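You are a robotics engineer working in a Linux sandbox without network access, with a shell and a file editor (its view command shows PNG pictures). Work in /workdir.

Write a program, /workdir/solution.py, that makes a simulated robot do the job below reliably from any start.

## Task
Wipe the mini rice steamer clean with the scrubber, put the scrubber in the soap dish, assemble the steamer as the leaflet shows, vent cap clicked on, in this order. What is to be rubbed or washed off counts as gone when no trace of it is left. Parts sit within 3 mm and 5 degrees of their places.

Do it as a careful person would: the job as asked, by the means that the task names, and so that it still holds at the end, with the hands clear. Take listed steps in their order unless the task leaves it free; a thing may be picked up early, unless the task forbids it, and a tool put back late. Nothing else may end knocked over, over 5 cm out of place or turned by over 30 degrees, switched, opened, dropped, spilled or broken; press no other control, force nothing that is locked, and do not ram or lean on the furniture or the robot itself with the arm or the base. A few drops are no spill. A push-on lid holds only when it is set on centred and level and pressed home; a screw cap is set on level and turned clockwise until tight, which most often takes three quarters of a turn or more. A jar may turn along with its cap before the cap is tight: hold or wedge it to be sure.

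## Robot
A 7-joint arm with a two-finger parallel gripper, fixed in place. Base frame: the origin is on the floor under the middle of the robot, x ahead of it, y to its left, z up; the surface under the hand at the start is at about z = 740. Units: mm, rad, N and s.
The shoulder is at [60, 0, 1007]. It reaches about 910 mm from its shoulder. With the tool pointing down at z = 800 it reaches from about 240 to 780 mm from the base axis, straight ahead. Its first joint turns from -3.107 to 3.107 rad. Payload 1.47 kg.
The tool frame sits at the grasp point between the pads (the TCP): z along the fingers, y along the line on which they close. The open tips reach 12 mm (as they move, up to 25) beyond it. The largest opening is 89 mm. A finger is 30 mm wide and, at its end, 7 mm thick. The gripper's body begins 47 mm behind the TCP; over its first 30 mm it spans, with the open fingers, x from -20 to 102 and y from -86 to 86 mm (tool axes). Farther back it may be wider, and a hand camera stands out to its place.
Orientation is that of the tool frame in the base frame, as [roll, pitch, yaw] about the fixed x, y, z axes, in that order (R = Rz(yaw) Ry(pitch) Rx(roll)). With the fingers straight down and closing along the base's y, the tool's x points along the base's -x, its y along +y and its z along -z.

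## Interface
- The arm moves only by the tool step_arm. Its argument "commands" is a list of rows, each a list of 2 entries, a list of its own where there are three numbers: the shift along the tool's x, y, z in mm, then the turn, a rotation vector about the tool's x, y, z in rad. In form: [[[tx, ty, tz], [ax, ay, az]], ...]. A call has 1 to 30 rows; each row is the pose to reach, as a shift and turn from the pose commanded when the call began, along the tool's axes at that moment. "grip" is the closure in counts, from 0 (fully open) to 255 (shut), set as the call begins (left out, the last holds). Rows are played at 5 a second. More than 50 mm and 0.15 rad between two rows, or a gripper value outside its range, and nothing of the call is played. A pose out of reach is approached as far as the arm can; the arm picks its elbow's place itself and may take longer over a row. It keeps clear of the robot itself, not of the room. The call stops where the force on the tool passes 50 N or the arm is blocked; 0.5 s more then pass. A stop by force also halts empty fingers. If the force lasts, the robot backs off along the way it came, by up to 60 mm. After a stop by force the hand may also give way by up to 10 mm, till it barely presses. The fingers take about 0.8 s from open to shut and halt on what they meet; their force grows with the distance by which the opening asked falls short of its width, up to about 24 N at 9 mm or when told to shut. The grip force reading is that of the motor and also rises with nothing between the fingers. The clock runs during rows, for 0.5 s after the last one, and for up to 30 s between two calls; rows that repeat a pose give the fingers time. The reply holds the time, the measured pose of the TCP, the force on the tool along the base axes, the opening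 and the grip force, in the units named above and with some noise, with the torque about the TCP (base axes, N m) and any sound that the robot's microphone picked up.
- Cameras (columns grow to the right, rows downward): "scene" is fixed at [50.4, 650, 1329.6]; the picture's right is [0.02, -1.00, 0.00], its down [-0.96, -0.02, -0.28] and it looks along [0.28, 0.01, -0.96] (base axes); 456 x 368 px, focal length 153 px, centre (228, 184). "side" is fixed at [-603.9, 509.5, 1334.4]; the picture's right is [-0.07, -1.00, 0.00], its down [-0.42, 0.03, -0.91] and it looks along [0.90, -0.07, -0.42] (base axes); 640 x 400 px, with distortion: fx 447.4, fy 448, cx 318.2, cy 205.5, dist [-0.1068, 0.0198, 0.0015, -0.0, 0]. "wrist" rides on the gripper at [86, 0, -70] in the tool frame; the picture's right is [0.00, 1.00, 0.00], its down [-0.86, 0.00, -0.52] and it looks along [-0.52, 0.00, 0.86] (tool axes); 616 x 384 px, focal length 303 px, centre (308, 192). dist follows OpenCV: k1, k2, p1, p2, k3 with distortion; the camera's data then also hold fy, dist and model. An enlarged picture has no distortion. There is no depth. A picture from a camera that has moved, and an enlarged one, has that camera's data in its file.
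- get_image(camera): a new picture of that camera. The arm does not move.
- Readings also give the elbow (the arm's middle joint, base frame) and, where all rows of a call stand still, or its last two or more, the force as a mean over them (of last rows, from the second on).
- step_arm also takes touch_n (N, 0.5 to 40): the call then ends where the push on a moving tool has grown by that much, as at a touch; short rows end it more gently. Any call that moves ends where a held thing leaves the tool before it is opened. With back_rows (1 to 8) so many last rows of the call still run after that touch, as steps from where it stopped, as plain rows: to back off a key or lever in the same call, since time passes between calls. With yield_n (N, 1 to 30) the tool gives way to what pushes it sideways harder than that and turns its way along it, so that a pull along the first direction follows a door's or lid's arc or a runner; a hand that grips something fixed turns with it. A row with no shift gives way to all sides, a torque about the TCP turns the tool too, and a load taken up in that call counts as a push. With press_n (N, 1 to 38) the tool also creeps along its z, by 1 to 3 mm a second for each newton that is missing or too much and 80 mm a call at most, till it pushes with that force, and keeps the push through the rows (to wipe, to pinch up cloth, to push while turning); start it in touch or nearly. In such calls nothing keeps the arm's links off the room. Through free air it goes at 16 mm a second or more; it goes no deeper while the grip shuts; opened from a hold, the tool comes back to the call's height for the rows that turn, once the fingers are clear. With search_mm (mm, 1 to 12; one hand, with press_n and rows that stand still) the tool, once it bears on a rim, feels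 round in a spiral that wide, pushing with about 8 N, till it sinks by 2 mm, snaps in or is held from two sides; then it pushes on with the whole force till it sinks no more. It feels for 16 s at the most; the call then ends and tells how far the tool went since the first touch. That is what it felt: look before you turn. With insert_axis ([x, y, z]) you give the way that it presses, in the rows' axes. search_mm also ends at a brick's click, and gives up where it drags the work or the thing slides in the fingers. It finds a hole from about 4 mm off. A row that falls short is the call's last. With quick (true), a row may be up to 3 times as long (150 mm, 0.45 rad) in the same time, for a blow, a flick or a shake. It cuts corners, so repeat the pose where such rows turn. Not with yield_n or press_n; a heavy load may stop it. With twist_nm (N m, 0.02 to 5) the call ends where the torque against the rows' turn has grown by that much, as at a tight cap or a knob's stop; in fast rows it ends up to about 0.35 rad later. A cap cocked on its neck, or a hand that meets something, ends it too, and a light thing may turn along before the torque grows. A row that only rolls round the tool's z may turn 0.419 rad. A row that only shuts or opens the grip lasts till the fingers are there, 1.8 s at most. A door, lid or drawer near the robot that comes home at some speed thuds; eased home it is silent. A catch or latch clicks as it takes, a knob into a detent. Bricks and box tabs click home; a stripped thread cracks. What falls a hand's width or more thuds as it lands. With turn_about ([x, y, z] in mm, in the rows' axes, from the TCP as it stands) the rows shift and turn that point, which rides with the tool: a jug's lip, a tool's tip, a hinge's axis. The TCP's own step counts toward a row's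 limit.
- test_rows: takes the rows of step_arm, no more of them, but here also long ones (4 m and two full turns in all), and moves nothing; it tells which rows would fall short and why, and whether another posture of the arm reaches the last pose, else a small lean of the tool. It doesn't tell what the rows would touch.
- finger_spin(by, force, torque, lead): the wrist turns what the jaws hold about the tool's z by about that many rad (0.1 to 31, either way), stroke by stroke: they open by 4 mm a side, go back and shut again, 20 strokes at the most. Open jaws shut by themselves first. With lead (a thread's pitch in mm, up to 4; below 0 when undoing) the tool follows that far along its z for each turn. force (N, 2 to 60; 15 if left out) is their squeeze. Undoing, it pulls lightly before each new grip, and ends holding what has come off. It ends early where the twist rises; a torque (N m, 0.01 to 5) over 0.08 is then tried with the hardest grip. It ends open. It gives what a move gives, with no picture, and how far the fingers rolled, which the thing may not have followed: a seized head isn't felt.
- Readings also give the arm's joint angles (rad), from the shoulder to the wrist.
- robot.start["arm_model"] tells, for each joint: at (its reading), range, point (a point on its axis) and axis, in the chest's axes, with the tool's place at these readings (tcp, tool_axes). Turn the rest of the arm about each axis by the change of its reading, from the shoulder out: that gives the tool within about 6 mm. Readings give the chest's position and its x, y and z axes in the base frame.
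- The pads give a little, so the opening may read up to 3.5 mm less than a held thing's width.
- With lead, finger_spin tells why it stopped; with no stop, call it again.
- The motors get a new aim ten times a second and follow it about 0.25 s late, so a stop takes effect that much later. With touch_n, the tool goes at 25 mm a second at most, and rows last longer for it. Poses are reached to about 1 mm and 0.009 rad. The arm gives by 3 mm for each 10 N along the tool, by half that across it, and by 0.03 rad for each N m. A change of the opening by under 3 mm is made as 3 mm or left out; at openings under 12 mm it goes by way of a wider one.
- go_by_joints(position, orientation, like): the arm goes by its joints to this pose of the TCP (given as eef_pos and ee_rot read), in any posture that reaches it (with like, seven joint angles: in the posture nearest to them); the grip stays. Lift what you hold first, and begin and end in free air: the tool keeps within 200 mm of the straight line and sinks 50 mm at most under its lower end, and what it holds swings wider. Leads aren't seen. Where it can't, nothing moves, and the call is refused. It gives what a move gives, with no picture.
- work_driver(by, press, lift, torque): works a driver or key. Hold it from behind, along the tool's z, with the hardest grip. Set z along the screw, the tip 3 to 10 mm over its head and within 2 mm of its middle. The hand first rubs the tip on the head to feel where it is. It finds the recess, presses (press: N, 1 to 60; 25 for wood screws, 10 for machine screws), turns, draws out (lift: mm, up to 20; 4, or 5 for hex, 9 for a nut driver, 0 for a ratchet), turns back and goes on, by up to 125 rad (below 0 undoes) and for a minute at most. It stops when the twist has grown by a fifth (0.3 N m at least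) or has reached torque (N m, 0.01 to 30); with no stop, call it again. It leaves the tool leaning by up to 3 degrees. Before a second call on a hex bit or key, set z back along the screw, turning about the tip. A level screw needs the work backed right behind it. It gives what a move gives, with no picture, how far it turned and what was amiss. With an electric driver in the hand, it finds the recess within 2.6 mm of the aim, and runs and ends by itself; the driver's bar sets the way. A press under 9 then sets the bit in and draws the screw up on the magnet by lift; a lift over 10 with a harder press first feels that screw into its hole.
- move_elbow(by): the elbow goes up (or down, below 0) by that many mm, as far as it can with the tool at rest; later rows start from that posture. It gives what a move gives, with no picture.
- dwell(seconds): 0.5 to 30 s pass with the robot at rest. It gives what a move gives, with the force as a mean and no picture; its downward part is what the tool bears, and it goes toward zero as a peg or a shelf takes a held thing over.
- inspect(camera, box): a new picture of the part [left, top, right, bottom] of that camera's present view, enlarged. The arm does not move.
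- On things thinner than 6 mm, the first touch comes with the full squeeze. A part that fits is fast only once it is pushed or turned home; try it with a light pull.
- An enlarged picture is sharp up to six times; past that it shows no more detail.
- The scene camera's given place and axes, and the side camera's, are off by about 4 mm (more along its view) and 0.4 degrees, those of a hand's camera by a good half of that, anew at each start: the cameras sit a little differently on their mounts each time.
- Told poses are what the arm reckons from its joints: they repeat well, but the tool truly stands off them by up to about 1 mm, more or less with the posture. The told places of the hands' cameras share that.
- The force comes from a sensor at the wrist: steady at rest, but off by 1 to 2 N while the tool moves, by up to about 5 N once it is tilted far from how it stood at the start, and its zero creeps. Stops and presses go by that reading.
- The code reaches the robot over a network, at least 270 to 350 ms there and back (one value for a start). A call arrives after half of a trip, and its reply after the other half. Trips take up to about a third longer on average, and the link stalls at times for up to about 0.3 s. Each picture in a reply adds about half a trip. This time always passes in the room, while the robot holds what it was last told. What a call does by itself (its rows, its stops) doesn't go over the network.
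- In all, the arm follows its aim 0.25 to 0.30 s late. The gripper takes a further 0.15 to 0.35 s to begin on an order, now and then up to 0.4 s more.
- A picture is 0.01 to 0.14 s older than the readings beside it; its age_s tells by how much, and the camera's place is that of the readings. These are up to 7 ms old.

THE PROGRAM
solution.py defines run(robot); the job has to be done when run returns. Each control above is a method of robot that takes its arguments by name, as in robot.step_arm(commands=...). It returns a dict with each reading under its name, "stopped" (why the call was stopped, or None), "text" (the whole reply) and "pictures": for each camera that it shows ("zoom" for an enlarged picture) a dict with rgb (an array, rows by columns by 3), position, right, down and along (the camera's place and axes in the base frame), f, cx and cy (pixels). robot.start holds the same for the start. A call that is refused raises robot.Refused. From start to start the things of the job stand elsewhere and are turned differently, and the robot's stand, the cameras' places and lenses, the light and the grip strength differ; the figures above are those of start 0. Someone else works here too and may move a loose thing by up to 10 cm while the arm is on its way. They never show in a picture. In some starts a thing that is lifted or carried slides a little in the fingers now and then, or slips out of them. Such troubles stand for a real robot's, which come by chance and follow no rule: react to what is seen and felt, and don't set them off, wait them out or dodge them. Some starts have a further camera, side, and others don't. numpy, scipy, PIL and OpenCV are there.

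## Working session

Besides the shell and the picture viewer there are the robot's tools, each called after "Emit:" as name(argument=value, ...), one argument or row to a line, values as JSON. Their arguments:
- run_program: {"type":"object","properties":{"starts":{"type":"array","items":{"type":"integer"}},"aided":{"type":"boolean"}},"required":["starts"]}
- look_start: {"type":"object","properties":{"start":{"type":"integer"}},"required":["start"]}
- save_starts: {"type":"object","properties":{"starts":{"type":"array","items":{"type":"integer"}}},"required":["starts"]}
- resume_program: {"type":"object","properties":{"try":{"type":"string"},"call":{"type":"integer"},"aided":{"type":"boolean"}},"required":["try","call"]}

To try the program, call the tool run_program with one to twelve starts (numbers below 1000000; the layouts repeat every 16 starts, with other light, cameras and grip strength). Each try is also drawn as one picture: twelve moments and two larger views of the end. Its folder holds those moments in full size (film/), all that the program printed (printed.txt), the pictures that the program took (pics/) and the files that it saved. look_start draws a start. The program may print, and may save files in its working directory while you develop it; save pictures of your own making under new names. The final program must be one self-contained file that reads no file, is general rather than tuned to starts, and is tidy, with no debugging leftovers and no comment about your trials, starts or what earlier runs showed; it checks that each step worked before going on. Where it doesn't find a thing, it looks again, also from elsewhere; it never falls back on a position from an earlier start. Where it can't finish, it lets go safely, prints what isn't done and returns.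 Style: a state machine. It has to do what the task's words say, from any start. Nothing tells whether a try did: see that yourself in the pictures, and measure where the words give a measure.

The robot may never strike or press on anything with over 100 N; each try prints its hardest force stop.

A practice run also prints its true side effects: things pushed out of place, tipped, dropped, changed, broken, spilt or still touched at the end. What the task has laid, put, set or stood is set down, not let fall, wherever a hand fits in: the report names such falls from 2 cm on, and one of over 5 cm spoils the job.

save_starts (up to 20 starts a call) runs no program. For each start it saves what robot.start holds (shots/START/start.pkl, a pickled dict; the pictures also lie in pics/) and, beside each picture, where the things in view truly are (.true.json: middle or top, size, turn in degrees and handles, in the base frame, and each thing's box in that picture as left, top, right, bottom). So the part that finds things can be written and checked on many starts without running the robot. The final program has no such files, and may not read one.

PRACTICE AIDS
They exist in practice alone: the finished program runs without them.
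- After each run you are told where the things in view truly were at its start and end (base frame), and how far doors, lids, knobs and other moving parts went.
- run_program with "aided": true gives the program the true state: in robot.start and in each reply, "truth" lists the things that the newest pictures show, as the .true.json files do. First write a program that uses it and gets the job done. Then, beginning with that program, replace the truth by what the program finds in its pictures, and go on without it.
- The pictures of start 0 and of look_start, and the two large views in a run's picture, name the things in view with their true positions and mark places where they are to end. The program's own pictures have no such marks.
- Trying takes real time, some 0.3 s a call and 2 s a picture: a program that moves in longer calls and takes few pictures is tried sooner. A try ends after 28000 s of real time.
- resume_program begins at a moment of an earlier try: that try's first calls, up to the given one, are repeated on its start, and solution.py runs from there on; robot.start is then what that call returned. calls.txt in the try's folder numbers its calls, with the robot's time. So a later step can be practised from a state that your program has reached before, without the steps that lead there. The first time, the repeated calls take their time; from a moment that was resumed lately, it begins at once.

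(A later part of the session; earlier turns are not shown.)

```bash
cd /workdir; cat src/40* src/50*
```

```text
# ---------------------------------------------------------------------------------------
# The arm
# ---------------------------------------------------------------------------------------

class Chain:
    """The arm's joints, to tell which poses it reaches and in what posture."""

    def __init__(self, start):
        model = start['arm_model']
        chest = np.eye(4)
        chest[:3, :3], chest[:3, 3] = np.transpose(start['chest axes']), start['chest position']
        self.at = np.array(model['at'])
        self.low, self.high = np.transpose(model['range'])
        self.low[3], self.low[5] = 0.6, -0.3  # never stretched out, the wrist never bent back
        self.points = apply(chest, model['point'])
        self.axes = unit(np.array(model['axis']) @ chest[:3, :3].T)
        self.tool = chest @ pose(model['tcp'],
                                 Rotation.from_matrix(np.transpose(model['tool_axes'])).as_rotvec())
        self.shoulder = self.points[0]

    def azimuth(self, point):
        return heading(point - self.shoulder)

    def radius(self, point):
        return np.hypot(*(point - self.shoulder)[:2])

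    def forward(self, joints):
        """The tool's pose and its Jacobian."""
        turns = Rotation.from_rotvec(self.axes * (joints - self.at)[:, None]).as_matrix()
        T, points, axes = np.eye(4), np.zeros((7, 3)), np.zeros((7, 3))
        for i in range(7):
            points[i], axes[i] = apply(T, self.points[i]), T[:3, :3] @ self.axes[i]
            T[:3, 3] += T[:3, :3] @ (self.points[i] - turns[i] @ self.points[i])
            T[:3, :3] = T[:3, :3] @ turns[i]
        T = T @ self.tool
        return T, np.vstack([np.cross(axes, T[:3, 3] - points).T, axes.T])

    def solve(self, tool, joints, fixed):
        """Joint angles for a pose, from a first guess of which one joint stays as it is."""
        joints, free = np.array(joints, float), np.arange(7) != fixed
        scale = np.array([1, 1, 1, 250, 250, 250])
        for _ in range(40):
            T, J = self.forward(joints)
            miss = np.r_[tool[:3, 3] - T[:3, 3], turn_of(tool @ inverse(T))] * scale
            if np.abs(miss).max() < 0.3:
                return np.r_[joints[:6], wrap(joints[6])]
            J = J[:, free] * scale[:, None]
            step = J.T @ np.linalg.solve(J @ J.T + 10 * np.eye(6), miss)
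            joints[free] += step * min(1, 0.4 / np.abs(step).max())
        return None

    def posture(self, tool, margin=0.0):
        """Joint angles for a pose, the elbow as upright as the wrist's range allows, or None."""
        azimuth = self.azimuth(tool[:3, 3])
        joints = self.solve(tool, [azimuth, 0.1, 0, 1.7, 0, 1.35, azimuth - lean_and_yaw(tool)[1]], 2)
        limit = self.high[6] - 0.12
        if joints is not None and abs(joints[6]) > limit:
            joints = self.solve(tool, np.r_[joints[:6], np.sign(joints[6]) * limit], 6)
        if joints is None or np.minimum(joints - self.low, self.high - joints).min() < margin:
            return None
        return joints


class Trouble(Exception):
    """A step did not go as it should have."""


class Arm:
    OPEN = 88.9

    def __init__(self, robot):
        self.robot, self.chain, self.sounds = robot, Chain(robot.start), []
        self.note(robot.start)

    def note(self, reply):
        """Keeps the readings, and tells whether the call ran to its end."""
        self.tool = pose(reply['eef_pos'], Rotation.from_euler('xyz', reply['ee_rot']).as_rotvec())
        self.joints, self.force = np.array(reply['joint angles']), np.array(reply['force'])
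        self.gap, self.rested, self.stopped = reply['finger_gap'], False, bool(reply.get('stopped'))
        self.sounds += re.findall(r'heard: *(.*)', reply.get('text', ''))
        return not self.stopped

    def rest(self):
        if not self.rested:
            self.note(self.robot.dwell(seconds=0.5))
            self.rested = True

    def is_at(self, target):
        return distance(self.tool, target) < 8 and angle_between(self.tool, target) < 0.04

    def play(self, poses, **options):
        """Goes through the poses, a row each. False if it was stopped or fell short."""
        for first in range(0, len(poses), 30):
            batch = poses[first:first + 30]
            local = [inverse(self.tool) @ T for T in batch]
            rows = [[T[:3, 3].tolist(), turn_of(T).tolist()] for T in local]
            if not (self.note(self.robot.step_arm(commands=rows, **options)) and self.is_at(batch[-1])):
                return False
        return True

    def slide(self, target, step=30.0, **options):
        """Goes along a straight line, by step mm in each row."""
        shift, turn = target[:3, 3] - self.tool[:3, 3], turn_of(inverse(self.tool) @ target)
        count = int(max(np.linalg.norm(shift) / step, np.linalg.norm(turn) / 0.09)) + 1
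        return self.play([shifted(self.tool, shift * share) @ pose(turn=turn * share)
                          for share in np.arange(1, count + 1) / count], **options)

    def move(self, target, step=30.0):
        """A straight move through free air. One that begins under load takes a second go."""
        if not self.slide(target, step) and (self.stopped or not self.slide(target, step)):
            raise Trouble('the arm did not get through')

    def align(self, target):
        """A short move that is corrected till the readings agree with it."""
        for _ in range(2):
            if distance(self.tool, target) < 0.9 and angle_between(self.tool, target) < 0.008:
                return
            self.move(target, 10)
            self.rest()

    def arc(self, target, joints, step):
        """Poses that lead round the shoulder to the target, the wrist unwinding on the way."""
        ends = []
        for tool, roll in ((self.tool, self.joints[6]), (target, joints[6])):
            place, (lean, yaw) = tool[:3, 3], lean_and_yaw(tool)
            azimuth = self.chain.azimuth(place)
            ends.append(np.r_[azimuth, self.chain.radius(place), place[2],
                              azimuth - roll - wrap(azimuth - yaw - roll),
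                              apply(upright((0, 0, 0), -yaw), lean)])
        change = ends[1] - ends[0]
        length = np.linalg.norm(change[:3] * [max(ends[0][1], ends[1][1]), 1, 1])
        count = int(max(length / step, (abs(change[3]) + np.linalg.norm(change[4:])) / 0.09)) + 1
        return [tool_pose(self.chain.shoulder * [1, 1, 0] + level(azimuth) * radius + UP * z,
                          yaw, apply(upright((0, 0, 0), yaw), lean))
                for azimuth, radius, z, yaw, *lean
                in ends[0] + np.outer(np.arange(1, count + 1) / count, change)]

    def swing_to(self, target, step=35.0):
        """A long move through free air, which ends in about the planned posture."""
        joints = self.chain.posture(target)
        if joints is None:
            raise Trouble('a pose is out of reach')
        if abs(self.joints[2] * self.joints[1]) > 0.2:
            self.note(self.robot.move_elbow(by=150))
        if self.play(self.arc(target, joints, step)) and np.abs(joints - self.joints)[3:].max() < 0.3:
            return
        if not self.stopped:
            with contextlib.suppress(self.robot.Refused):
                self.note(self.robot.go_by_joints(
                    position=target[:3, 3].tolist(), like=joints.tolist(),
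                    orientation=Rotation.from_matrix(target[:3, :3]).as_euler('xyz').tolist()))
        if self.stopped or not self.is_at(target):
            raise Trouble('the arm did not get through')

    def set_gap(self, gap):
        counts = int(np.clip(round((self.OPEN - gap) / self.OPEN * 255), 0, 255))
        self.play([self.tool] * 4, grip=counts)


def camera_pose(picture):
    T = np.eye(4)
    T[:3] = np.transpose([picture[key] for key in ('right', 'down', 'along', 'position')])
    return T


class Camera:
    """The camera on the wrist."""

    def __init__(self, robot, arm):
        self.robot, self.arm, self.gains = robot, arm, 1.0
        self.blank = robot.start['pictures']['wrist']
        self.mount = inverse(arm.tool) @ camera_pose(self.blank)

    def view_of(self, picture, screens):
        fingers = (hand(round(self.arm.gap), whole=False), self.arm.tool)
        return View(picture, self.arm.tool @ self.mount, self.gains, [fingers, *screens])

    def wide(self, screens=(), balance=False):
        self.arm.rest()
        picture = self.robot.get_image(camera='wrist')['pictures']['wrist']
        if balance:
            self.gains = white_balance(picture['rgb'])
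        return self.view_of(picture, screens)

    def close_up(self, points, margin, screens=()):
        """A picture enlarged to show the points, and margin mm round them."""
        self.arm.rest()
        frame = self.view_of(self.blank, ())
        pixels, depth = frame.project(points)
        size, border = np.array(frame.rgb.shape[1::-1]), (margin * frame.focal / depth)[:, None]
        low = np.clip((pixels - border).min(axis=0), 0, size - 64)
        high = np.clip((pixels + border).max(axis=0), low + 64, size)
        if ((high - low) / size).max() > 0.85:
            return self.wide(screens)
        box = [int(edge) for edge in (*low, *high)]
        return self.view_of(self.robot.inspect(camera='wrist', box=box)['pictures']['zoom'], screens)

    def aim(self, point, away, yaw, lean):
        """The tool's pose that has the camera look at a point from so far away."""
        tool = tool_pose((0, 0, 0), yaw, lean_toward(yaw, lean))
        camera = tool @ self.mount
        return shifted(tool, point - away * camera[:3, 2] - camera[:3, 3])

    def calibrate(self, shape, guess, views):
        """Finds how the camera truly sits, from several views of one upright thing.
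        Gives that thing's fit."""
        cameras = [view.camera for view in views]
        spread = np.array([1.5, 1.5, 2, 0.006, 0.006, 0.006, 8, 8, 3, 0.05])

        def placed(x):
            for view, camera in zip(views, cameras):
                view.camera = camera @ pose(x[:3], x[3:6])
            return shifted(turned(shape, guess, x[9]), x[6:9])

        x = np.zeros(10)
        for within in (6, 4, 2, 1.2, 0.8):
            matches = [match(shape, placed(x), view, within) for view in views]
            x = adjust(lambda y: all_misses(views, placed(y), matches), spread, x,
                       max(0.35, within / 2.5), 400)
        found = fit(shape, placed(x), views, (1, 1, 1, 0, 0, 0.01), 1)
        if found.good():
            self.mount = self.mount @ pose(x[:3], x[3:6])
        return found


# ---------------------------------------------------------------------------------------
# The parts: where the pads take each one, and where it goes
# ---------------------------------------------------------------------------------------

@dataclasses.dataclass(eq=False)
class Part:
    shape: Shape
    base: Shape          # the thing that takes it
    seat: np.ndarray     # its place in that thing's frame
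    entry: float         # from how high over its place it can touch something
    pinch: tuple         # the point that the pads close on, along the part's y
    width: float         # the part's width there
    depth: float         # how far the pads reach below that point
    most_pitch: float = 0.5
    rolls: tuple = (0,)  # leans of the hand about the pads' level line that the part allows
    drop: float = 0.0    # how far over its place the fingers meet something
    play: float = 3.0    # how far from its place it may end
    clicks: bool = False
    sag: float = 0.0     # how far it may hang down when it is held by its rim

    @property
    def opening(self):
        return self.width + 20


PARTS = [
    Part(SCRUBBER, DISH, pose((0, 0, 4)), 10, (0, 0, 111), 23.6, 17, play=9),
    Part(POT, STEAMER, pose((0, 0, PLATE_Z)), 81, (0, 68.5, 85.2), 10.5, 8, most_pitch=0.2, sag=0.1),
    Part(BASKET, POT, pose((0, 0, 54.5)), 32, (0, 0, 25), 15.8, 9),
    Part(RING, STEAMER, pose((0, 0, DECK_Z + 0.5)), 15, (0, 80.2, 12.5), 10.5, 4, most_pitch=0.2, drop=5, sag=0.1),
    Part(LID, STEAMER, pose((0, 0, 130.5)), 13, (0, HANDLE_Y, 56.5), 13.6, 12, rolls=(0, 0.2, -0.2, 0.38, -0.38)),
    Part(VALVE, LID, pose((*SOCKET, 29.7)), 12, (0, 0, 16.5), 18.4, 4),
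    Part(CAP, LID, pose((*SOCKET, 30)), 21, (0, 0, 18), 37.8, 9, clicks=True),
    Part(CUP, STEAMER, pose((107.9, 0, 60.4)), 19, (0, 0, 38), 51, 9),
    Part(HOLDER, STEAMER, pose((-106.4, 0, 55.5)), 41, (-4.2, 0, 45), 59.6, 10),
    Part(PADDLE, HOLDER, pose((-4.3, 0, 3)), 52, (0, 0, 100), 17.5, 4.5, most_pitch=1.0)]


def grasp_pose(point, yaw, pitch, roll, depth, gap):
    """The tool's pose with the pads about a point, and their lowest corner depth below it."""
    side, slant = (1 if pitch >= 0 else -1), max(abs(pitch), 1e-6)
    middle = (min(depth / np.tan(slant), 30 * np.cos(slant)) - depth * np.tan(slant)) / 2
    return (tool_pose(point, yaw) @ pose(turn=(roll, 0, 0))
            @ pose((-side * middle, 0, depth), (0, pitch, 0)) @ pose((side * 15, 0, -fingertip(gap))))


def lean_of(tool):
    return np.arccos(np.clip(-tool[2, 2], -1, 1))


def cheapest(options):
    return min(options, key=lambda option: option[0], default=(np.inf, None))


class World:
    """Where the things are, and which poses of the hand that leaves free."""

    def __init__(self, chain):
        self.chain, self.table_z = chain, 740.0
        self.poses = {}      # of the shapes that have been found and are not in the hand
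        self.placed = []     # the parts that are in their places
        self.vacated = []    # (point, radius) of flat places where a part has stood
        self.area = None     # round the robot and the things; walls may stand beyond it

    def note_area(self):
        points = np.vstack([self.chain.shoulder + circle(150, 0)]
                           + [apply(where, shape.points) for shape, where in self.poses.items()])
        self.area = Solid(points * [1, 1, 0], points * [1, 1, 0] + UP * 3000)

    def others(self, *shapes):
        return [(shape, where) for shape, where in self.poses.items() if shape not in shapes]

    def update(self, shape, where):
        """Notes a new pose; what sits on the thing goes with it."""
        for part in self.placed:
            if part.base is shape:
                self.update(part.shape, where @ inverse(self.poses[shape]) @ self.poses[part.shape])
        self.poses[shape] = where

    def top(self):
        return max([self.table_z + 150] + [apply(where, shape.points)[:, 2].max()
                                           for shape, where in self.poses.items()])

    def clearance(self, mover, at, *ignored):
        """The least distance from a shape at a pose to the other things, up to 30 mm."""
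        least, local = 30.0, inverse(at)
        low, high = mover.points.min(axis=0) - least, mover.points.max(axis=0) + least
        for shape, where in self.others(*ignored):
            points = apply(local @ where, shape.skin)
            points = points[((points > low) & (points < high)).all(axis=1)]
            if len(points):
                least = min(least, *[solid.distances(points).min() for solid in mover.solids])
        return least

    def cost(self, tool, gap, lift, *ignored):
        """How awkward it is to come down by lift to a pose. Infinite where it can't be done."""
        gripper = hand(round(gap))
        points = apply(tool, gripper.points)
        beyond = self.area.distances(points).max()
        if lean_of(tool) > 1.0 or beyond > 150 or points[:, 2].min() < self.table_z + 0.5:
            return np.inf
        high = self.chain.posture(raised(tool, lift), 0.04)
        low = high if high is None else self.chain.posture(tool, 0.04)
        if low is None:
            return np.inf
        room = min(self.clearance(gripper, raised(tool, by), *ignored) for by in (0, 20, 45))
        if room < 1:
            return np.inf
        return (4 * lean_of(tool) ** 2 + 0.05 * low[6] ** 2 + 3 * max(0, 1 - room / 15) ** 2
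                + 3 * max(0, 0.9 - high[3]) + 4 * max(0, 0.3 - low[5]) + max(0, beyond / 50 - 1) ** 2)

    def grasps(self, part, where):
        """The tool's poses that would take the part at that pose, the most upright first."""
        found = []
        for turn in np.arange(24) * PI / 12 if part.shape.symmetry == 0 else [0]:
            frame = where @ upright((0, 0, 0), turn)
            if abs(frame[2, 1]) > 0.1:
                continue
            point = apply(frame, part.pinch)
            depth = min(part.depth, point[2] - apply(where, part.shape.points)[:, 2].min() - 1)
            for side in (1, -1) if part.shape.symmetry or part.pinch[1] else (1,):
                yaw = heading(frame[:3, 1]) + side * PI / 2
                found += [grasp_pose(point, yaw, pitch, roll, depth, part.width)
                          for pitch in (0, 0.17, -0.17, 0.33, -0.33, 0.47, 0.7, 0.85, 0.98)
                          for roll in part.rolls if abs(pitch) <= part.most_pitch]
        return sorted(found, key=lean_of)

    def seats(self, part):
        """The poses of the part in its place, in the frame of its base."""
        count = part.shape.symmetry or 24
        return [part.seat @ upright((0, 0, 0), 2 * PI * k / count) for k in range(count)]

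    def best_seat(self, part, held):
        """(cost, seat) for a part that has the pose held in the tool's frame."""
        options = []
        for seat in self.seats(part):
            goal = self.poses[part.base] @ seat
            tool = raised(goal, part.drop + 4) @ inverse(held)
            cost = self.cost(tool, part.width + 10, part.entry + 20, part.shape)
            outward = (goal - self.poses[STEAMER])[:3, 3] * [1, 1, 0]
            if np.linalg.norm(outward) > 80 and outward @ tool[:3, 0] < 0:
                cost += 2  # the camera would be over the lid, and not see the place
            options.append((cost, seat))
        return cheapest(options)

    def best_grasp(self, part, where, then):
        """(cost, tool's pose) to take the part, with the cost of what then is done with it."""
        best, later = (np.inf, None), {}
        for tool in self.grasps(part, where):
            if 4 * lean_of(tool) ** 2 >= best[0]:
                break
            held = inverse(tool) @ where
            key = tuple(held[:3, 2 if part.shape.symmetry == 0 else 0:].round(2).flat)
            cost = later.get(key, 0)
            if cost < best[0]:
                cost += self.cost(tool, part.opening, 100, part.shape)
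            if cost < best[0] and key not in later:
                later[key] = then(part, held)[0]
                cost += later[key]
            best = cheapest([best, (cost, tool)])
        return best

    def pauses(self, part):
        """(cost, pose) for free places from which the part could be taken to its own."""
        options = []
        for point, radius in self.vacated:
            for yaw in np.arange(12) * PI / 6 if radius > part.shape.size - 7 else []:
                where = upright(point, yaw) @ part.shape.rests[0]
                if self.clearance(part.shape, where, part.shape) > 15:
                    options.append((self.best_grasp(part, where, self.best_seat)[0], where))
        return sorted(options, key=lambda option: option[0])[:10]

    def best_pause(self, part, held, pauses):
        return cheapest([(cost + self.cost(where @ inverse(held), part.opening, 100, part.shape), where)
                         for cost, where in pauses])
```

```bash
cd /workdir; cat src/60*
```

```text
# ---------------------------------------------------------------------------------------
# The job, as a state machine
# ---------------------------------------------------------------------------------------

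class State(enum.Enum):
    """Each state is carried out by the Job's method of that name, which gives the next one."""
    SURVEY = 'survey'
    CHOOSE = 'choose'
    SEARCH = 'search'
    PICK = 'pick'
    WIPE = 'wipe'
    REGRIP = 'regrip'
    PLACE = 'place'
    PUSH = 'push'
    CHECK = 'check'
    RECOVER = 'recover'
    GIVE_UP = 'give_up'
    DONE = 'done'


SHAPES = [STEAMER, LID, POT, BASKET, RING, DISH, SCRUBBER, PADDLE, HOLDER, CUP, CAP, VALVE]
STRAIGHT_DOWN = 0.54  # the lean of the hand at which its camera looks straight down
MOST_FAILURES = 6     # for each part
NUDGES = [(0, 0), (0, 0), (2.5, 0), (-2.5, 0), (0, 2), (0, -2)]  # for a part that does not go in


def tray_points(picture, chain, z):
    """The middle between the two trays and the middle of each, as a fixed camera shows them."""
    view = View(picture, camera_pose(picture))
    rows, columns = np.nonzero(view.rgb[..., 2] > 1.5 * view.rgb[..., 0] + 5)
    points = view.on_plane(np.c_[columns, rows], z)
    reach = np.linalg.norm((points - chain.shoulder)[:, :2], axis=1)
    points = points[(reach > 200) & (reach < 900) & (points[:, 0] > -150)]
    if len(points) < 200:
        return [chain.shoulder * [1, 1, 0] + 500 * level(azimuth) + UP * z for azimuth in (0.4, 1.1, -0.3)]
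    offsets = points - points.mean(axis=0)
    side = offsets @ np.linalg.svd(offsets, full_matrices=False)[2][0] > 0
    ends = [points[side].mean(axis=0), points[~side].mean(axis=0)]
    return [(ends[0] + ends[1]) / 2, *ends]


def stains(view, plate):
    """The points of the plate, in its own frame, that are redder than the metal."""
    grid = np.stack(np.meshgrid(*[np.arange(-60, 61.0)] * 2, [0]), axis=-1)[:, :, 0]
    radii = np.linalg.norm(grid, axis=2, keepdims=True)
    nearest = grid * np.minimum(1, (PLATE_RADIUS - 3) / np.maximum(radii, 1))
    rgb = cv2.blur(view.sample(view.project(apply(plate, nearest))[0]), (3, 3))
    redness = np.log((rgb[..., 0] + 5) / (rgb[..., 2] + 5))
    debug_plate(view, rgb, redness - median_filter(redness, 21))
    stained = (redness > np.median(redness) + 0.2) | (redness > median_filter(redness, 21) + 0.05)
    return grid[stained & (radii[..., 0] < PLATE_RADIUS - 3)]


def strokes(spots):
    """A path for the scrubber over spots of the plate. It goes to and fro along y, the way
    in which the pads hold it most firmly, and advances slowly along x."""
    middle = (spots.max(axis=0) + spots.min(axis=0)) / 2
    half_x, half_y, _ = np.maximum(np.ptp(spots, axis=0) / 2 - [10, 5, 0], [2, 13, 0])
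    share = np.linspace(0, 1, 30 * max(3, int(half_x * half_y / 200)))
    path = middle + np.c_[half_x * (2 * share - 1),
                          half_y * np.sin(share * len(share) * 9 / half_y), 0 * share]
    return path * np.minimum(1, 38 / np.maximum(np.linalg.norm(path, axis=1, keepdims=True), 1))


class Job:
    def __init__(self, robot):
        self.robot, self.arm = robot, Arm(robot)
        self.camera, self.world = Camera(robot, self.arm), World(self.arm.chain)
        self.lookouts = tray_points(robot.start['pictures']['scene'], self.arm.chain, self.world.table_z)
        self.part = None       # the part that is being dealt with
        self.held = None       # its pose in the tool's frame, while it is in the hand
        self.origin = None     # its pose before it was picked up
        self.pauses = None     # the free places for a change of grip, where it needs one
        self.last_seen = {}    # where the things that have gone missing were
        self.rounds = 0        # of rubbing
        self.clean = False
        self.failures = collections.Counter()

    def run(self, state=State.SURVEY):
        while state is not State.DONE:
            try:
                state = getattr(self, state.value)()
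            except (Trouble, self.robot.Refused) as trouble:
                print(f'{state.value} ({self.part.shape.name if self.part else "start"}): {trouble}')
                self.failures[self.part] += 1
                state = State.RECOVER if self.failures[self.part] <= MOST_FAILURES else State.GIVE_UP

    # ----- getting about

    def perch(self, tool):
        """The nearest pose from which the hand and its load pass over everything."""
        points = [hand(round(self.arm.gap)).points]
        if self.held is not None:
            points.append(apply(self.held, self.part.shape.points))
        lowest = apply(tool, np.vstack(points))[:, 2].min()
        tool = raised(tool, max(0, self.world.top() + 35 - lowest))
        chain = self.arm.chain
        inward = -level(chain.azimuth(tool[:3, 3]))
        while chain.radius(tool[:3, 3]) > 380 and (chain.radius(tool[:3, 3]) > 620
                                                   or chain.posture(tool, 0.15) is None):
            tool = shifted(tool, 20 * inward)
        return tool

    def rise(self):
        """Straight up as far as the arm reaches, and on to the perch."""
        start, perch = self.arm.tool, self.perch(self.arm.tool)
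        height = perch[2, 3] - start[2, 3]
        while height > 5 and self.arm.chain.posture(raised(start, height), 0.02) is None:
            height -= 10
        if height > 5:
            self.arm.move(raised(start, height), 20)
        if distance(self.arm.tool, perch) > 8:
            self.arm.move(perch)

    def go_to(self, tool):
        if np.linalg.norm((tool - self.arm.tool)[:2, 3]) > 30 or angle_between(tool, self.arm.tool) > 0.25:
            self.rise()
            self.arm.swing_to(self.perch(tool))
        if distance(self.arm.tool, tool) > 2 or angle_between(tool, self.arm.tool) > 0.01:
            self.arm.move(tool)

    def go_look(self, point, away, ways):
        """Points the camera at a point in the first of the ways (yaw, lean) that is in reach."""
        for turn, lean in ways:
            tool = self.camera.aim(point, away, self.arm.chain.azimuth(point) + turn, lean)
            if self.arm.chain.posture(tool, 0.08) is not None:
                self.go_to(tool)
                return True
        return False

    # ----- finding things

    def look_for(self, shapes, points):
        """Looks down on one point after another till the shapes have been found."""
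        for point in points:
            missing = [shape for shape in shapes if shape not in self.world.poses]
            if missing and self.go_look(point, 420, [(0, STRAIGHT_DOWN), (0, 0.27), (0, 0)]):
                view = self.camera.wide(self.world.others(), balance=True)
                for shape in missing:
                    fits = [found for found in detect(shape, shape.rests[0], view, self.world.table_z + 2)
                            if self.world.clearance(shape, found.pose) > -4]
                    if fits:
                        self.world.poses[shape] = max(fits, key=lambda found: found.share).pose
                        view.screens.append((shape, self.world.poses[shape]))
        return all(shape in self.world.poses for shape in shapes)

    def further_lookouts(self):
        outward = level(self.arm.chain.azimuth(self.lookouts[0]))
        return [point + outward * by for by in (-130, 130) for point in self.lookouts]

    def calibrate(self):
        """Looks at the steamer from several sides, to place both it and the camera."""
        guess, views = self.world.poses.pop(STEAMER), []
        for way in (-1.57, STRAIGHT_DOWN), (-1.75, 0), (1.75, 0), (0, STRAIGHT_DOWN):
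            if self.go_look(apply(guess, UP * DECK_Z), 230, [way]):
                views.append(self.camera.wide())
        if len(views) > 2:
            guess = fit_resting(STEAMER, guess, views[-1], 8).pose
            found = self.camera.calibrate(STEAMER, guess, views)
            if found.good():
                self.world.poses[STEAMER], self.world.table_z = found.pose, found.pose[2, 3]
                return
        raise Trouble('the steamer does not show clearly')

    def lose(self, shape, why):
        self.last_seen[shape] = self.world.poses.pop(shape)[:3, 3]
        raise Trouble(f'the {shape.name} {why}')

    def picture_of(self, shape, where, margin):
        screens = self.world.others(shape)
        if self.held is not None and shape is not self.part.shape:
            screens.append((self.part.shape, self.arm.tool @ self.held))
        return self.camera.close_up(apply(where, shape.points), margin, screens)

    def measure_held(self):
        """Finds how the part sits in the fingers now; it may have slid along the pads."""
        self.arm.rest()
        if not self.grips():
            raise Trouble('it has slipped out of the fingers')
        part, tool = self.part, self.arm.tool
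        guess, pads = tool @ self.held, tool @ pose((0, 0, fingertip(self.arm.gap) - part.depth))
        view = self.picture_of(part.shape, guess, 15)
        found = None
        for pitches in [0], np.arange(-5, 6) * 0.06:  # a turn in the fingers has to show clearly
            guesses = [pads @ pose(turn=(sag, pitch, 0)) @ inverse(pads) @ guess
                       for sag in {0, part.sag, -part.sag} for pitch in pitches]
            spread = (4, 0.5, 4, part.sag + 0.005, 0.1 if any(pitches) else 0.003, 0.003)
            other = best_fit(part.shape, [guess] + scan(part.shape, guesses, view, 14, tool[:3, [0, 2]].T)[:3],
                             view, spread, pads)
            if found is None or other.good(found.share + 0.12):
                found = other
            if found.good(0.85):
                break
        if not found.good(0.5):
            raise Trouble('it does not show clearly in the hand')
        self.held = inverse(tool) @ found.pose

    def measure_base(self, shape, spread):
        """Finds again the thing that is to take the part."""
        guess = self.world.poses[shape]
        found = fit(shape, guess, [self.picture_of(shape, guess, 10)],
                    (spread, spread, 0.4, 0, 0, spread / 100 if shape.symmetry else 0), 2 * spread)
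        if found.good(0.5):
            self.world.update(shape, found.pose)

    # ----- handling

    def grips(self):
        return abs(self.arm.gap - self.part.width) < 6

    def lower(self, goal, force):
        """Lowers the held part till it touches; tells how far over the goal that is."""
        self.arm.slide(raised(goal, -6) @ inverse(self.held), 3, touch_n=force)
        if not self.grips():
            raise Trouble('it has slipped out of the fingers')
        return (self.arm.tool @ self.held - goal)[2, 3]

    def let_go(self):
        self.world.poses[self.part.shape] = self.arm.tool @ self.held
        self.held = None
        self.arm.set_gap(self.part.width + 12)

    def carry_on(self):
        """The state that comes next for the part in the hand."""
        if self.part.shape is SCRUBBER and not self.clean:
            return State.WIPE
        return State.REGRIP if self.pauses else State.PLACE

    # ----- the states

    def survey(self):
        if not self.look_for([STEAMER], self.lookouts + self.further_lookouts()):
            raise Trouble('the steamer is not to be seen')
        self.calibrate()
        self.look_for(SHAPES, self.lookouts + self.further_lookouts())
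        self.world.note_area()
        return State.CHOOSE

    def choose(self):
        to_do = [part for part in PARTS if part not in self.world.placed]
        if not to_do:
            self.rise()
            print('The steamer is clean and assembled.')
            return State.DONE
        self.part = to_do[0]
        known = self.part.shape in self.world.poses and self.part.base in self.world.poses
        return State.PICK if known else State.SEARCH

    def search(self):
        wanted = [shape for shape in (self.part.shape, self.part.base) if shape not in self.world.poses]
        points = [self.last_seen[shape] for shape in wanted if shape in self.last_seen]
        self.arm.set_gap(Arm.OPEN)
        if not self.look_for(wanted, points + self.lookouts + self.further_lookouts()):
            raise Trouble('not to be seen')
        return State.PICK

    def pick(self):
        part, arm, world = self.part, self.arm, self.world
        shape, where = part.shape, world.poses[part.shape]
        self.pauses = None
        cost, tool = world.best_grasp(part, where, world.best_seat)
        if cost > 8:
            self.pauses = world.pauses(part)
            cost, tool = world.best_grasp(part, where, functools.partial(world.best_pause, pauses=self.pauses))
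        if cost == np.inf:
            self.lose(shape, 'cannot be taken where it is')
        grasp = inverse(where) @ tool
        over = apply(where, shape.points)[:, 2].max() + 12 - apply(tool, hand(round(part.opening)).points)[:, 2].min()

        arm.set_gap(part.opening)
        self.go_to(raised(tool, 100))
        far = self.picture_of(shape, where, 20)
        first = fit(shape, where, [far], (6, 6, 2.5, 0, 0, 0.1 * bool(shape.symmetry)), 6)
        if not first.good(0.6):
            self.lose(shape, 'is no longer where it was')
        arm.move(raised(first.pose @ grasp, over))
        near = self.picture_of(shape, first.pose, 10)
        spread = (2, 2, 1.5, 0, 0, 0.03 * bool(shape.symmetry))
        second = fit(shape, first.pose, [near], spread, 3)
        if not second.good(0.55):
            self.lose(shape, 'is no longer where it was')
        if distance(first.pose, second.pose) < 3:
            second = fit(shape, second.pose, [far, near], spread, 1.5)
        world.poses[shape] = self.origin = where = second.pose

        tool = where @ grasp
        arm.align(raised(tool, over))
        if not arm.slide(tool, 4, touch_n=5):
            if distance(arm.tool, tool) > 3:
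                self.lose(shape, 'is in the way of the fingers')
            arm.move(raised(arm.tool, 1.5))
        arm.set_gap(0)
        if not self.grips():
            self.lose(shape, 'is not between the fingers')
        self.held = inverse(arm.tool) @ world.poses.pop(shape)
        if shape.radius > 70:
            world.vacated.append((where[:3, 3], shape.radius))
        arm.move(raised(arm.tool, 30), 10)
        self.rise()
        return self.carry_on()

    def wipe(self):
        """One look at the plate, and one round of rubbing unless it has come clean."""
        steamer = self.world.poses[STEAMER]
        yaw = self.arm.chain.azimuth(steamer[:3, 3])
        plate = upright(apply(steamer, UP * PLATE_Z), yaw)
        self.go_to(tool_pose(apply(plate, (-50, 0, 300)), yaw, lean_toward(yaw, 0.15)))
        self.measure_base(STEAMER, 2.5)
        plate[:3, 3] = apply(self.world.poses[STEAMER], UP * PLATE_Z)
        spots = stains(self.camera.close_up(apply(plate, circle(PLATE_RADIUS, 0)), 8), plate)
        if self.rounds and len(spots) < 4:
            self.clean = True
            return self.carry_on()
        if self.rounds >= 4 + self.failures[self.part]:
            raise Trouble('the stain does not come off')
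        path = strokes(spots if len(spots) > 50 or self.rounds else circle(PLATE_RADIUS, 0))

        def hand_at(point):
            tool = tool_pose((0, 0, 0), yaw)
            tool = pose(turn=swing((tool @ self.held)[:3, 2], UP)) @ tool
            return shifted(tool, apply(plate, point) - (tool @ self.held)[:3, 3])

        self.go_to(raised(hand_at(path[0]), 100))
        self.measure_held()
        self.arm.move(raised(hand_at(path[0]), 100))
        self.arm.slide(raised(hand_at(path[0]), 12), 5, touch_n=6)
        if abs(self.lower(hand_at(path[0]) @ self.held, 3)) > 4:
            raise Trouble('it does not reach the plate')
        for first in range(0, len(path), 30):
            height = (self.arm.tool - hand_at(path[0]))[2, 3]
            if not self.arm.play([raised(hand_at(point), height) for point in path[first:first + 30]],
                                 press_n=6):
                raise Trouble('it is caught on something')
        self.rounds += 1
        self.arm.move(raised(self.arm.tool, 25), 10)
        return State.WIPE

    def regrip(self):
        cost, goal = self.world.best_pause(self.part, self.held, self.pauses)
        if cost == np.inf:
            raise Trouble('there is no free place to set it down')
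        self.go_to(raised(goal, 60) @ inverse(self.held))
        self.measure_held()
        self.arm.move(raised(goal, 10) @ inverse(self.held))
        if self.lower(goal, 3) > 4:
            raise Trouble('something is in the way')
        self.let_go()
        self.world.poses[self.part.shape] = goal
        return State.PICK

    def place(self):
        part, arm, world = self.part, self.arm, self.world
        cost, seat = world.best_seat(part, self.held)
        if cost == np.inf:
            raise Trouble('its place is out of reach')

        def over_seat(height):
            return raised(world.poses[part.base] @ seat, height) @ inverse(self.held)

        self.go_to(over_seat(part.entry + 25))
        self.measure_base(part.base, 2.5)
        self.measure_held()
        arm.move(over_seat(part.entry + 6), 10)
        for nudge in NUDGES:
            self.measure_held()
            self.measure_base(part.base, 0.7)
            aside = apply(upright((0, 0, 0), lean_and_yaw(arm.tool)[1]), (*nudge, 0))
            arm.align(shifted(over_seat(part.entry + 6), aside))
            short = self.lower(shifted(world.poses[part.base] @ seat, aside), 4)
            print(f'{part.shape.name}: short by {short:.1f}')
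            if -4 < short < part.drop + 4:
                self.let_go()
                return State.PUSH if part.clicks else State.CHECK
            arm.move(raised(arm.tool, max(part.entry + 6 - short, 3)), 10)
        raise Trouble('it does not go into its place')

    def push(self):
        """Presses on the part with shut fingers, ever harder, till it is heard to snap home."""
        part, arm = self.part, self.arm
        top = apply(self.world.poses[part.shape], UP * part.shape.height)
        tool = tool_pose(top + UP * fingertip(0), lean_and_yaw(arm.tool)[1])
        arm.move(raised(arm.tool, 28))
        arm.set_gap(12)
        arm.move(raised(tool, 8))
        arm.align(raised(tool, 8))
        arm.slide(raised(tool, -5), 2, touch_n=3)
        arm.sounds.clear()
        for force in (12, 20, 28, 36):
            arm.play([arm.tool] * 8, press_n=force)
            if arm.sounds:
                arm.move(raised(tool, 10))
                return State.CHECK
        raise Trouble('it does not click')

    def check(self):
        part, world, shape = self.part, self.world, self.part.shape
        guess = world.poses[shape]
        seat = min((world.poses[part.base] @ seat for seat in world.seats(part)),
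                   key=lambda seat: angle_between(seat, guess))
        self.arm.move(raised(self.arm.tool, 55))
        found = fit(shape, seat, [self.picture_of(shape, seat, 10)],
                    (2, 2, 2, 0.03, 0.03, 0.03 * bool(shape.symmetry)), 4)
        away = np.linalg.norm(apply(found.pose, shape.middle) - apply(seat, shape.middle))
        print(f'{part.shape.name}: {away:.1f}', (inverse(world.poses[part.base]) @ found.pose)[:3, 3].round(1),
              np.degrees(turn_of(inverse(seat) @ found.pose)).round(1), round(found.share, 2))
        if not part.clicks:  # its click has shown it to be home
            if not found.good():
                self.lose(shape, 'is not to be seen in its place')
            if away > part.play or angle_between(seat, found.pose) > 0.085:
                world.poses[shape] = found.pose
                raise Trouble('it does not sit right')
        world.poses[shape] = shifted(seat, apply(found.pose, shape.middle) - apply(seat, shape.middle))
        world.placed.append(part)
        return State.CHOOSE

    def recover(self):
        if self.held is not None and not self.grips():
            self.last_seen[self.part.shape] = (self.arm.tool @ self.held)[:3, 3] * [1, 1, 0] + UP * self.world.table_z
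            self.held = None
        if self.held is None and self.part is not None:
            self.arm.set_gap(max(self.arm.gap, self.part.width + 12))
        self.rise()
        if self.held is not None:
            return self.carry_on()
        return State.SURVEY if self.world.area is None else State.CHOOSE

    def give_up(self):
        """Puts back what is in the hand, and draws the hand clear."""
        with contextlib.suppress(Trouble, self.robot.Refused):
            if self.held is not None and self.grips():
                self.go_to(raised(self.origin, 25) @ inverse(self.held))
                self.lower(raised(self.origin, -10), 3)
        with contextlib.suppress(Trouble, self.robot.Refused):
            self.arm.set_gap(self.arm.gap + 12)
            self.held = None
            self.rise()
        left = [f'placing the {part.shape.name}' for part in PARTS if part not in self.world.placed]
        print('Not done:', ', '.join(['wiping the steamer'] * (not self.clean) + left))
        return State.DONE


def run(robot):
    Job(robot).run()
```

```bash
cd /workdir; cat dev/hooks.py dev/logged.py dev/vt.py dev/ov.py dev/ed.py dev/mont.py; ls runs; ls runs/014_start1 runs/014_start1/ov | head -60
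```

```text
import pickle, os, sys, traceback, io
os.makedirs('ov',exist_ok=True); os.makedirs('st',exist_ok=True)
def overlay(v,items,txt=''):
    im=np.clip(v.rgb[...,::-1],0,255).astype(np.uint8).copy()
    for shape,where in items:
        p,q,n,ok=match(shape,where,v,0.8)
        if len(p):
            r=np.abs(misses(v,where,p,q,n))
            for u,o,e in zip(v.project(apply(where,p))[0],ok,r):
                cv2.circle(im,tuple(np.round(u*16).astype(int).tolist()),20,(0,255,0) if o and e<.6 else (255,0,255),-1,cv2.LINE_AA,4)
    cv2.putText(im,txt,(3,30),0,.5,(0,255,255),1); return im
_fit=fit; NF=[0]; RESUME=None; PATCH=None; STOP_AFTER=None
TN={'scrubber':'scrubber','steamer':'mini rice steamer','soap dish':'wand dish','pot':'mini steamer pot','basket':'steam basket','sealing ring':'sealing ring','lid':'mini steamer lid','valve':'steam valve','drip cup':'drip cup','paddle holder':'paddle holder','paddle':'mini rice paddle','vent cap':'vent cap'}
def tr(shape):
    t=JOB.robot.truth.get(TN[shape.name])
    return '' if not t else 'T %s y%s t%s z%s'%(t.get('centre',t.get('top')),t.get('yaw'),t.get('tilt'),t.get('foot_top_z'))
def record(who,shape,guess,views,f,spread,reach,pivot):
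    NF[0]+=1; d=inverse(guess)@f.pose; B=np.eye(4) if pivot is None else pivot
    name='%03d_%s_%s'%(NF[0],who,shape.name.split()[-1]); m=apply(f.pose,shape.middle)
    log('FIT',name,'%.2f n%d'%(f.share,f.count),m.round(1),'y%.1f t%.1f'%(np.degrees(yaw_of(f.pose)),np.degrees(tilt_of(f.pose))),'d',(B[:3,:3].T@(m-apply(guess,shape.middle))).round(1),np.degrees(B[:3,:3].T@guess[:3,:3]@turn_of(d)).round(1),tr(shape))
    cv2.imwrite('ov/'+name+'.jpg',overlay(views[-1],[(shape,f.pose)],'%.2f'%f.share),[1,92])
    v=views[-1]
    pickle.dump(dict(rgb=cv2.imencode('.png',np.clip(v.rgb,0,255).astype(np.uint8))[1],f=v.focal,c=v.centre,cam=v.camera,screens=[(s.name,w) for s,w in v.screens],shape=shape.name,guess=guess,pose=f.pose,spread=spread,reach=reach,pivot=pivot,gap=JOB.arm.gap,tool=JOB.arm.tool),open('ov/'+name+'.pkl','wb'))
def fit(shape,guess,views,spread,reach,pivot=None):
    f=_fit(shape,guess,views,spread,reach,pivot); who=sys._getframe(1).f_code.co_name
    if who not in ('best_fit','<listcomp>'): record(who,shape,guess,views,f,spread,reach,pivot)
    return f
_best_fit=best_fit
def best_fit(shape,starts,view,spread,pivot=None):
    f=_best_fit(shape,starts,view,spread,pivot); who=sys._getframe(1).f_code.co_name
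    if who!='fit_resting': record(who,shape,starts[0],[view],f,spread,3,pivot)
    return f
def debug_plate(view,rgb,red):
    NF[0]+=1; a=np.clip(rgb[::-1,:,::-1],0,255).astype(np.uint8); b=np.clip(red[::-1]*1500+100,0,255).astype(np.uint8)
    im=np.zeros((384,616+384,3),np.uint8); v=np.clip(view.rgb[...,::-1],0,255).astype(np.uint8)[:384,:616]; im[:v.shape[0],:v.shape[1]]=v
    im[:363,616:616+363]=cv2.resize(b,None,fx=3,fy=3)[...,None]
    cv2.imwrite('ov/%03d_plate.png'%NF[0],im); np.save('ov/%03d_plate.npy'%NF[0],rgb); log('PLATE',NF[0],'max %.3f'%red.max(),'bright %.0f'%rgb.max(),[int((red>t).sum()) for t in (.02,.03,.04,.05,.08)])
_print=print
def print(*a,**k):
    if 'file' not in k: _print('>>',*a,file=LOG)
    _print(*a,**k)
class _P(pickle.Pickler):
    def persistent_id(s,o):
        if isinstance(o,Shape): return ('s',o.name)
        if isinstance(o,Part): return ('p',o.shape.name)
        if isinstance(o,Logged): return ('r','')
        if isinstance(o,State): return ('e',o.value)
        if type(o) in (Job,Arm,Chain,Camera,World,Solid): return ('o',type(o).__name__,id(o),_dump(o.__dict__) if id(o) not in SEEN and not SEEN.add(id(o)) else None)
SEEN=set()
def _dump(o):
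    b=io.BytesIO(); _P(b).dump(o); return b.getvalue()
def _load(b,robot,memo):
    class U(pickle.Unpickler):
        def persistent_load(s,p):
            if p[0]=='s': return next(x for x in SHAPES if x.name==p[1])
            if p[0]=='p': return next(x for x in PARTS if x.shape.name==p[1])
            if p[0]=='r': return robot
            if p[0]=='e': return State(p[1])
            if p[2] not in memo: memo[p[2]]=object.__new__(globals()[p[1]])
            if p[3] is not None: memo[p[2]].__dict__.update(_load(p[3],robot,memo))
            return memo[p[2]]
    return U(io.BytesIO(b)).load()
for _s in State:
    if _s is State.DONE: continue
    def _w(f,name):
        def g(self):
            log('==',name,self.part.shape.name if self.part else '','call',self.robot.n)
            SEEN.clear()
            if not os.path.exists('st/%d.pkl'%self.robot.n): open('st/%d.pkl'%self.robot.n,'wb').write(_dump((self,name)))
            try: r=f(self)
            except Exception as e: log('!!',repr(e) if isinstance(e,Trouble) else traceback.format_exc()); raise
            if name=='survey':
                log('   ','; '.join('%s %s %.0f'%(s.name,w[:3,3].round(0),np.degrees(yaw_of(w))) for s,w in self.world.poses.items()))
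            if STOP_AFTER and STOP_AFTER(self,name): return State.DONE
            return r
        return g
    setattr(Job,_s.value,_w(getattr(Job,_s.value),_s.value))
def run(robot):
    global JOB
    R=Logged(robot)
    if RESUME:
        JOB,name=_load(open(RESUME,'rb').read(),R,{}); R.n=int(os.path.basename(RESUME)[:-4])
        if PATCH: PATCH(JOB)
        JOB.run(State(name))
    else:
        JOB=Job(R); JOB.run()
np.set_printoptions(precision=2,suppress=True,linewidth=200)
LOG=open('log.txt','w',buffering=1)
def log(*a): print(*a,file=LOG)
class Logged:
    def __init__(s,r): s._r=r; s.start=r.start; s.Refused=r.Refused; s.n=0; s.truth={}; s.pics=0
    def __getattr__(s,name):
        f=getattr(s._r,name)
        def call(**k):
            o={a:(len(b) if a=='commands' else b) for a,b in k.items() if a not in('position','orientation','like')}
            try: r=f(**k)
            except s.Refused as e: log('  REFUSED',name,o,e,k.get('position'),k.get('like')); raise
            s.n+=1
            for t in r.get('truth') or []: s.truth[t['name']]=t
            if 'eef_pos' in r:
                extra=[l for l in r['text'].split('\n') if l.split(':')[0] not in ('time','eef_pos','ee_rot','force','torque','finger_gap','grip_force','joint angles','elbow','mean force',"joints allow a turn about the tool's z of",'chest position','chest axes') and l.strip()]
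                log('  %d %.0fs'%(s.n,r['time']),name,o,r['eef_pos'],'F',r['force'],'M',r['torque'],'gap',r['finger_gap'],'gf',r['grip_force'],('q %s'%np.array(r['joint angles']) if name=='go_by_joints' or r['stopped'] else ''),'STOP' if r['stopped'] else '',' | '.join(extra)[:330])
            else: log('  %d'%s.n,name,o)
            return r
        return call
import glob,pickle,os,time,sys
for f in sorted(glob.glob('/workdir/src/[1-9]*.py')): exec(compile(open(f).read(),f,'exec'))
np.set_printoptions(precision=2,suppress=True,linewidth=180)
X0=pose((85.7,0,-70.7),(0,-np.arcsin(.517),0))@pose(turn=(0,0,PI/2))
X1=X0@pose([0.99,-0.88,1.4],np.array([2.59,-3.85,-4.5])*1e-3)
def load(f,X=X1,wb=True):
    d=pickle.load(open(f,'rb')); T=np.eye(4); T[:3,:3]=d['R']; T[:3,3]=d['p']
    v=View(d,T@X,white_balance(d['rgb']) if wb else 1.0); v.raw=d['rgb']; v.name=os.path.basename(f)[:-4]; v.tool=T; return v
def overlay(v,items,txt=''):
    im=v.raw[...,::-1].copy()
    for shape,where in items:
        p,q,n,ok=match(shape,where,v,0.8)
        if len(p):
            r=np.abs(misses(v,where,p,q,n))
            for u,o,e in zip(v.project(apply(where,p))[0],ok,r):
                cv2.circle(im,tuple(np.round(u*16).astype(int)),20,(0,255,0) if o and e<.5 else (255,0,255),-1,cv2.LINE_AA,4)
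    cv2.putText(im,getattr(v,'name','')+' '+txt,(3,14),0,.5,(0,255,255),1)
    c=np.zeros((384,616,3),np.uint8); c[:im.shape[0],:im.shape[1]]=im[:384,:616]; return c
def sheet(ims,out='/workdir/v/a.png',cols=3,sc=1):
    ims=list(ims)
    while len(ims)%cols: ims.append(ims[0]*0)
    M=np.vstack([np.hstack(ims[i:i+cols]) for i in range(0,len(ims),cols)])
    cv2.imwrite(out,M if sc==1 else cv2.resize(M,None,fx=sc,fy=sc,interpolation=cv2.INTER_AREA))
exec(open('/workdir/dev/vt.py').read())
BYNAME={s.name:s for s in SHAPES}
def loadov(f):
    d=pickle.load(open(f,'rb')); d['rgb']=d['rgb'] if d['rgb'].ndim==3 else cv2.imdecode(d['rgb'],1); v=View.__new__(View); v.rgb=d['rgb'].astype(np.float32); v.raw=d['rgb']; v.camera=d['cam']; v.focal=d['f']; v.centre=d['c']
    v.screens=[(hand(round(d['gap']),False) if n=='hand' else BYNAME[n],w) for n,w in d['screens']]; v.name=os.path.basename(f)[:-4]
    d['shape']=BYNAME[d['shape']]; return v,d
def ovs(run,pat): return [loadov(f) for f in sorted(glob.glob(f'/workdir/runs/{run}*/ov/{pat}*.pkl'))]
import json
def runpic(run,name):
    f=glob.glob(f'/workdir/runs/{run}*/pics/{name}*.png')[0]; j=json.load(open(f[:-4]+'.json')); j['rgb']=cv2.imread(f)[...,::-1].copy()
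    v=View(j,camera_pose(j),white_balance(j['rgb'])); v.raw=j['rgb']; v.name=name; v.tool=v.camera@inverse(X0); v.screens=[(hand(89,False),v.tool)]; return v
def sub(f,a,b,n=1):
    f='/workdir/src/'+[x for x in __import__('os').listdir('/workdir/src') if x.startswith(f)][0]
    s=open(f).read(); assert s.count(a)>=1,(f,a); assert n==0 or s.count(a)==1,(f,a,s.count(a)); open(f,'w').write(s.replace(a,b))
def cut(f,a,b,new):
    f='/workdir/src/'+[x for x in __import__('os').listdir('/workdir/src') if x.startswith(f)][0]
    s=open(f).read(); assert s.count(a)==1,(a,s.count(a)); i=s.index(a); j=s.index(b,i+1) if b else len(s); open(f,'w').write(s[:i]+new+s[j:])
import sys,cv2,numpy as np,os
# usage: mont.py out cols [rot] files...
out=sys.argv[1]; cols=int(sys.argv[2]); fs=sys.argv[3:]
rot=False; sc=1.0
if fs[0]=='rot': rot=True; fs=fs[1:]
if fs[0].startswith('s='): sc=float(fs[0][2:]); fs=fs[1:]
ims=[]
for f in fs:
    im=cv2.imread(f)
    if rot: im=im[::-1,::-1].copy()
    if sc!=1: im=cv2.resize(im,None,fx=sc,fy=sc,interpolation=cv2.INTER_AREA if sc<1 else cv2.INTER_CUBIC)
    cv2.putText(im,os.path.basename(f)[:-4],(3,14),0,0.5,(0,255,255),1); ims.append(im)
H=max(i.shape[0] for i in ims); W=max(i.shape[1] for i in ims)
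rows=(len(ims)+cols-1)//cols
M=np.zeros((rows*H,cols*W,3),np.uint8)
for k,im in enumerate(ims): M[k//cols*H:k//cols*H+im.shape[0],k%cols*W:k%cols*W+im.shape[1]]=im
cv2.imwrite(out,M)
002_start1
003_start1
004_start1
005_start1
006_start1
007_start0
007_start2
007_start3
007_start4
007_start5
007_start6
007_start7
007_start8
008_start10
008_start11
008_start13
008_start6
009_start13
009_start6
010_start6
011_start1
012_start0
013_start0
014_start1
014_start10
014_start2
014_start3
runs/014_start1:
calls.txt
film
film.png
log.txt
ov
pics
printed.txt
solution.py
st

runs/014_start1/ov:
001_calibrate_steamer.jpg
001_calibrate_steamer.pkl
002_pick_scrubber.jpg
002_pick_scrubber.pkl
003_pick_scrubber.jpg
003_pick_scrubber.pkl
004_pick_scrubber.jpg
004_pick_scrubber.pkl
005_measure_base_steamer.jpg
005_measure_base_steamer.pkl
006_plate.npy
006_plate.png
007_measure_held_scrubber.jpg
007_measure_held_scrubber.pkl
008_measure_base_steamer.jpg
008_measure_base_steamer.pkl
009_plate.npy
009_plate.png
010_measure_held_scrubber.jpg
010_measure_held_scrubber.pkl
011_measure_base_steamer.jpg
011_measure_base_steamer.pkl
012_plate.npy
012_plate.png
013_measure_held_scrubber.jpg
013_measure_held_scrubber.pkl
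014_measure_base_steamer.jpg
014_measure_base_steamer.pkl
015_plate.npy
015_plate.png
016_measure_held_scrubber.jpg
016_measure_held_scrubber.pkl
017_measure_base_steamer.jpg
017_measure_base_steamer.pkl
018_plate.npy
018_plate.png
019_measure_base_steamer.jpg
019_measure_base_steamer.pkl
020_plate.npy
020_plate.png
021_measure_held_scrubber.jpg
021_measure_held_scrubber.pkl
022_measure_base_steamer.jpg
022_measure_base_steamer.pkl
023_plate.npy
023_plate.png
024_measure_base_steamer.jpg
024_measure_base_steamer.pkl
```

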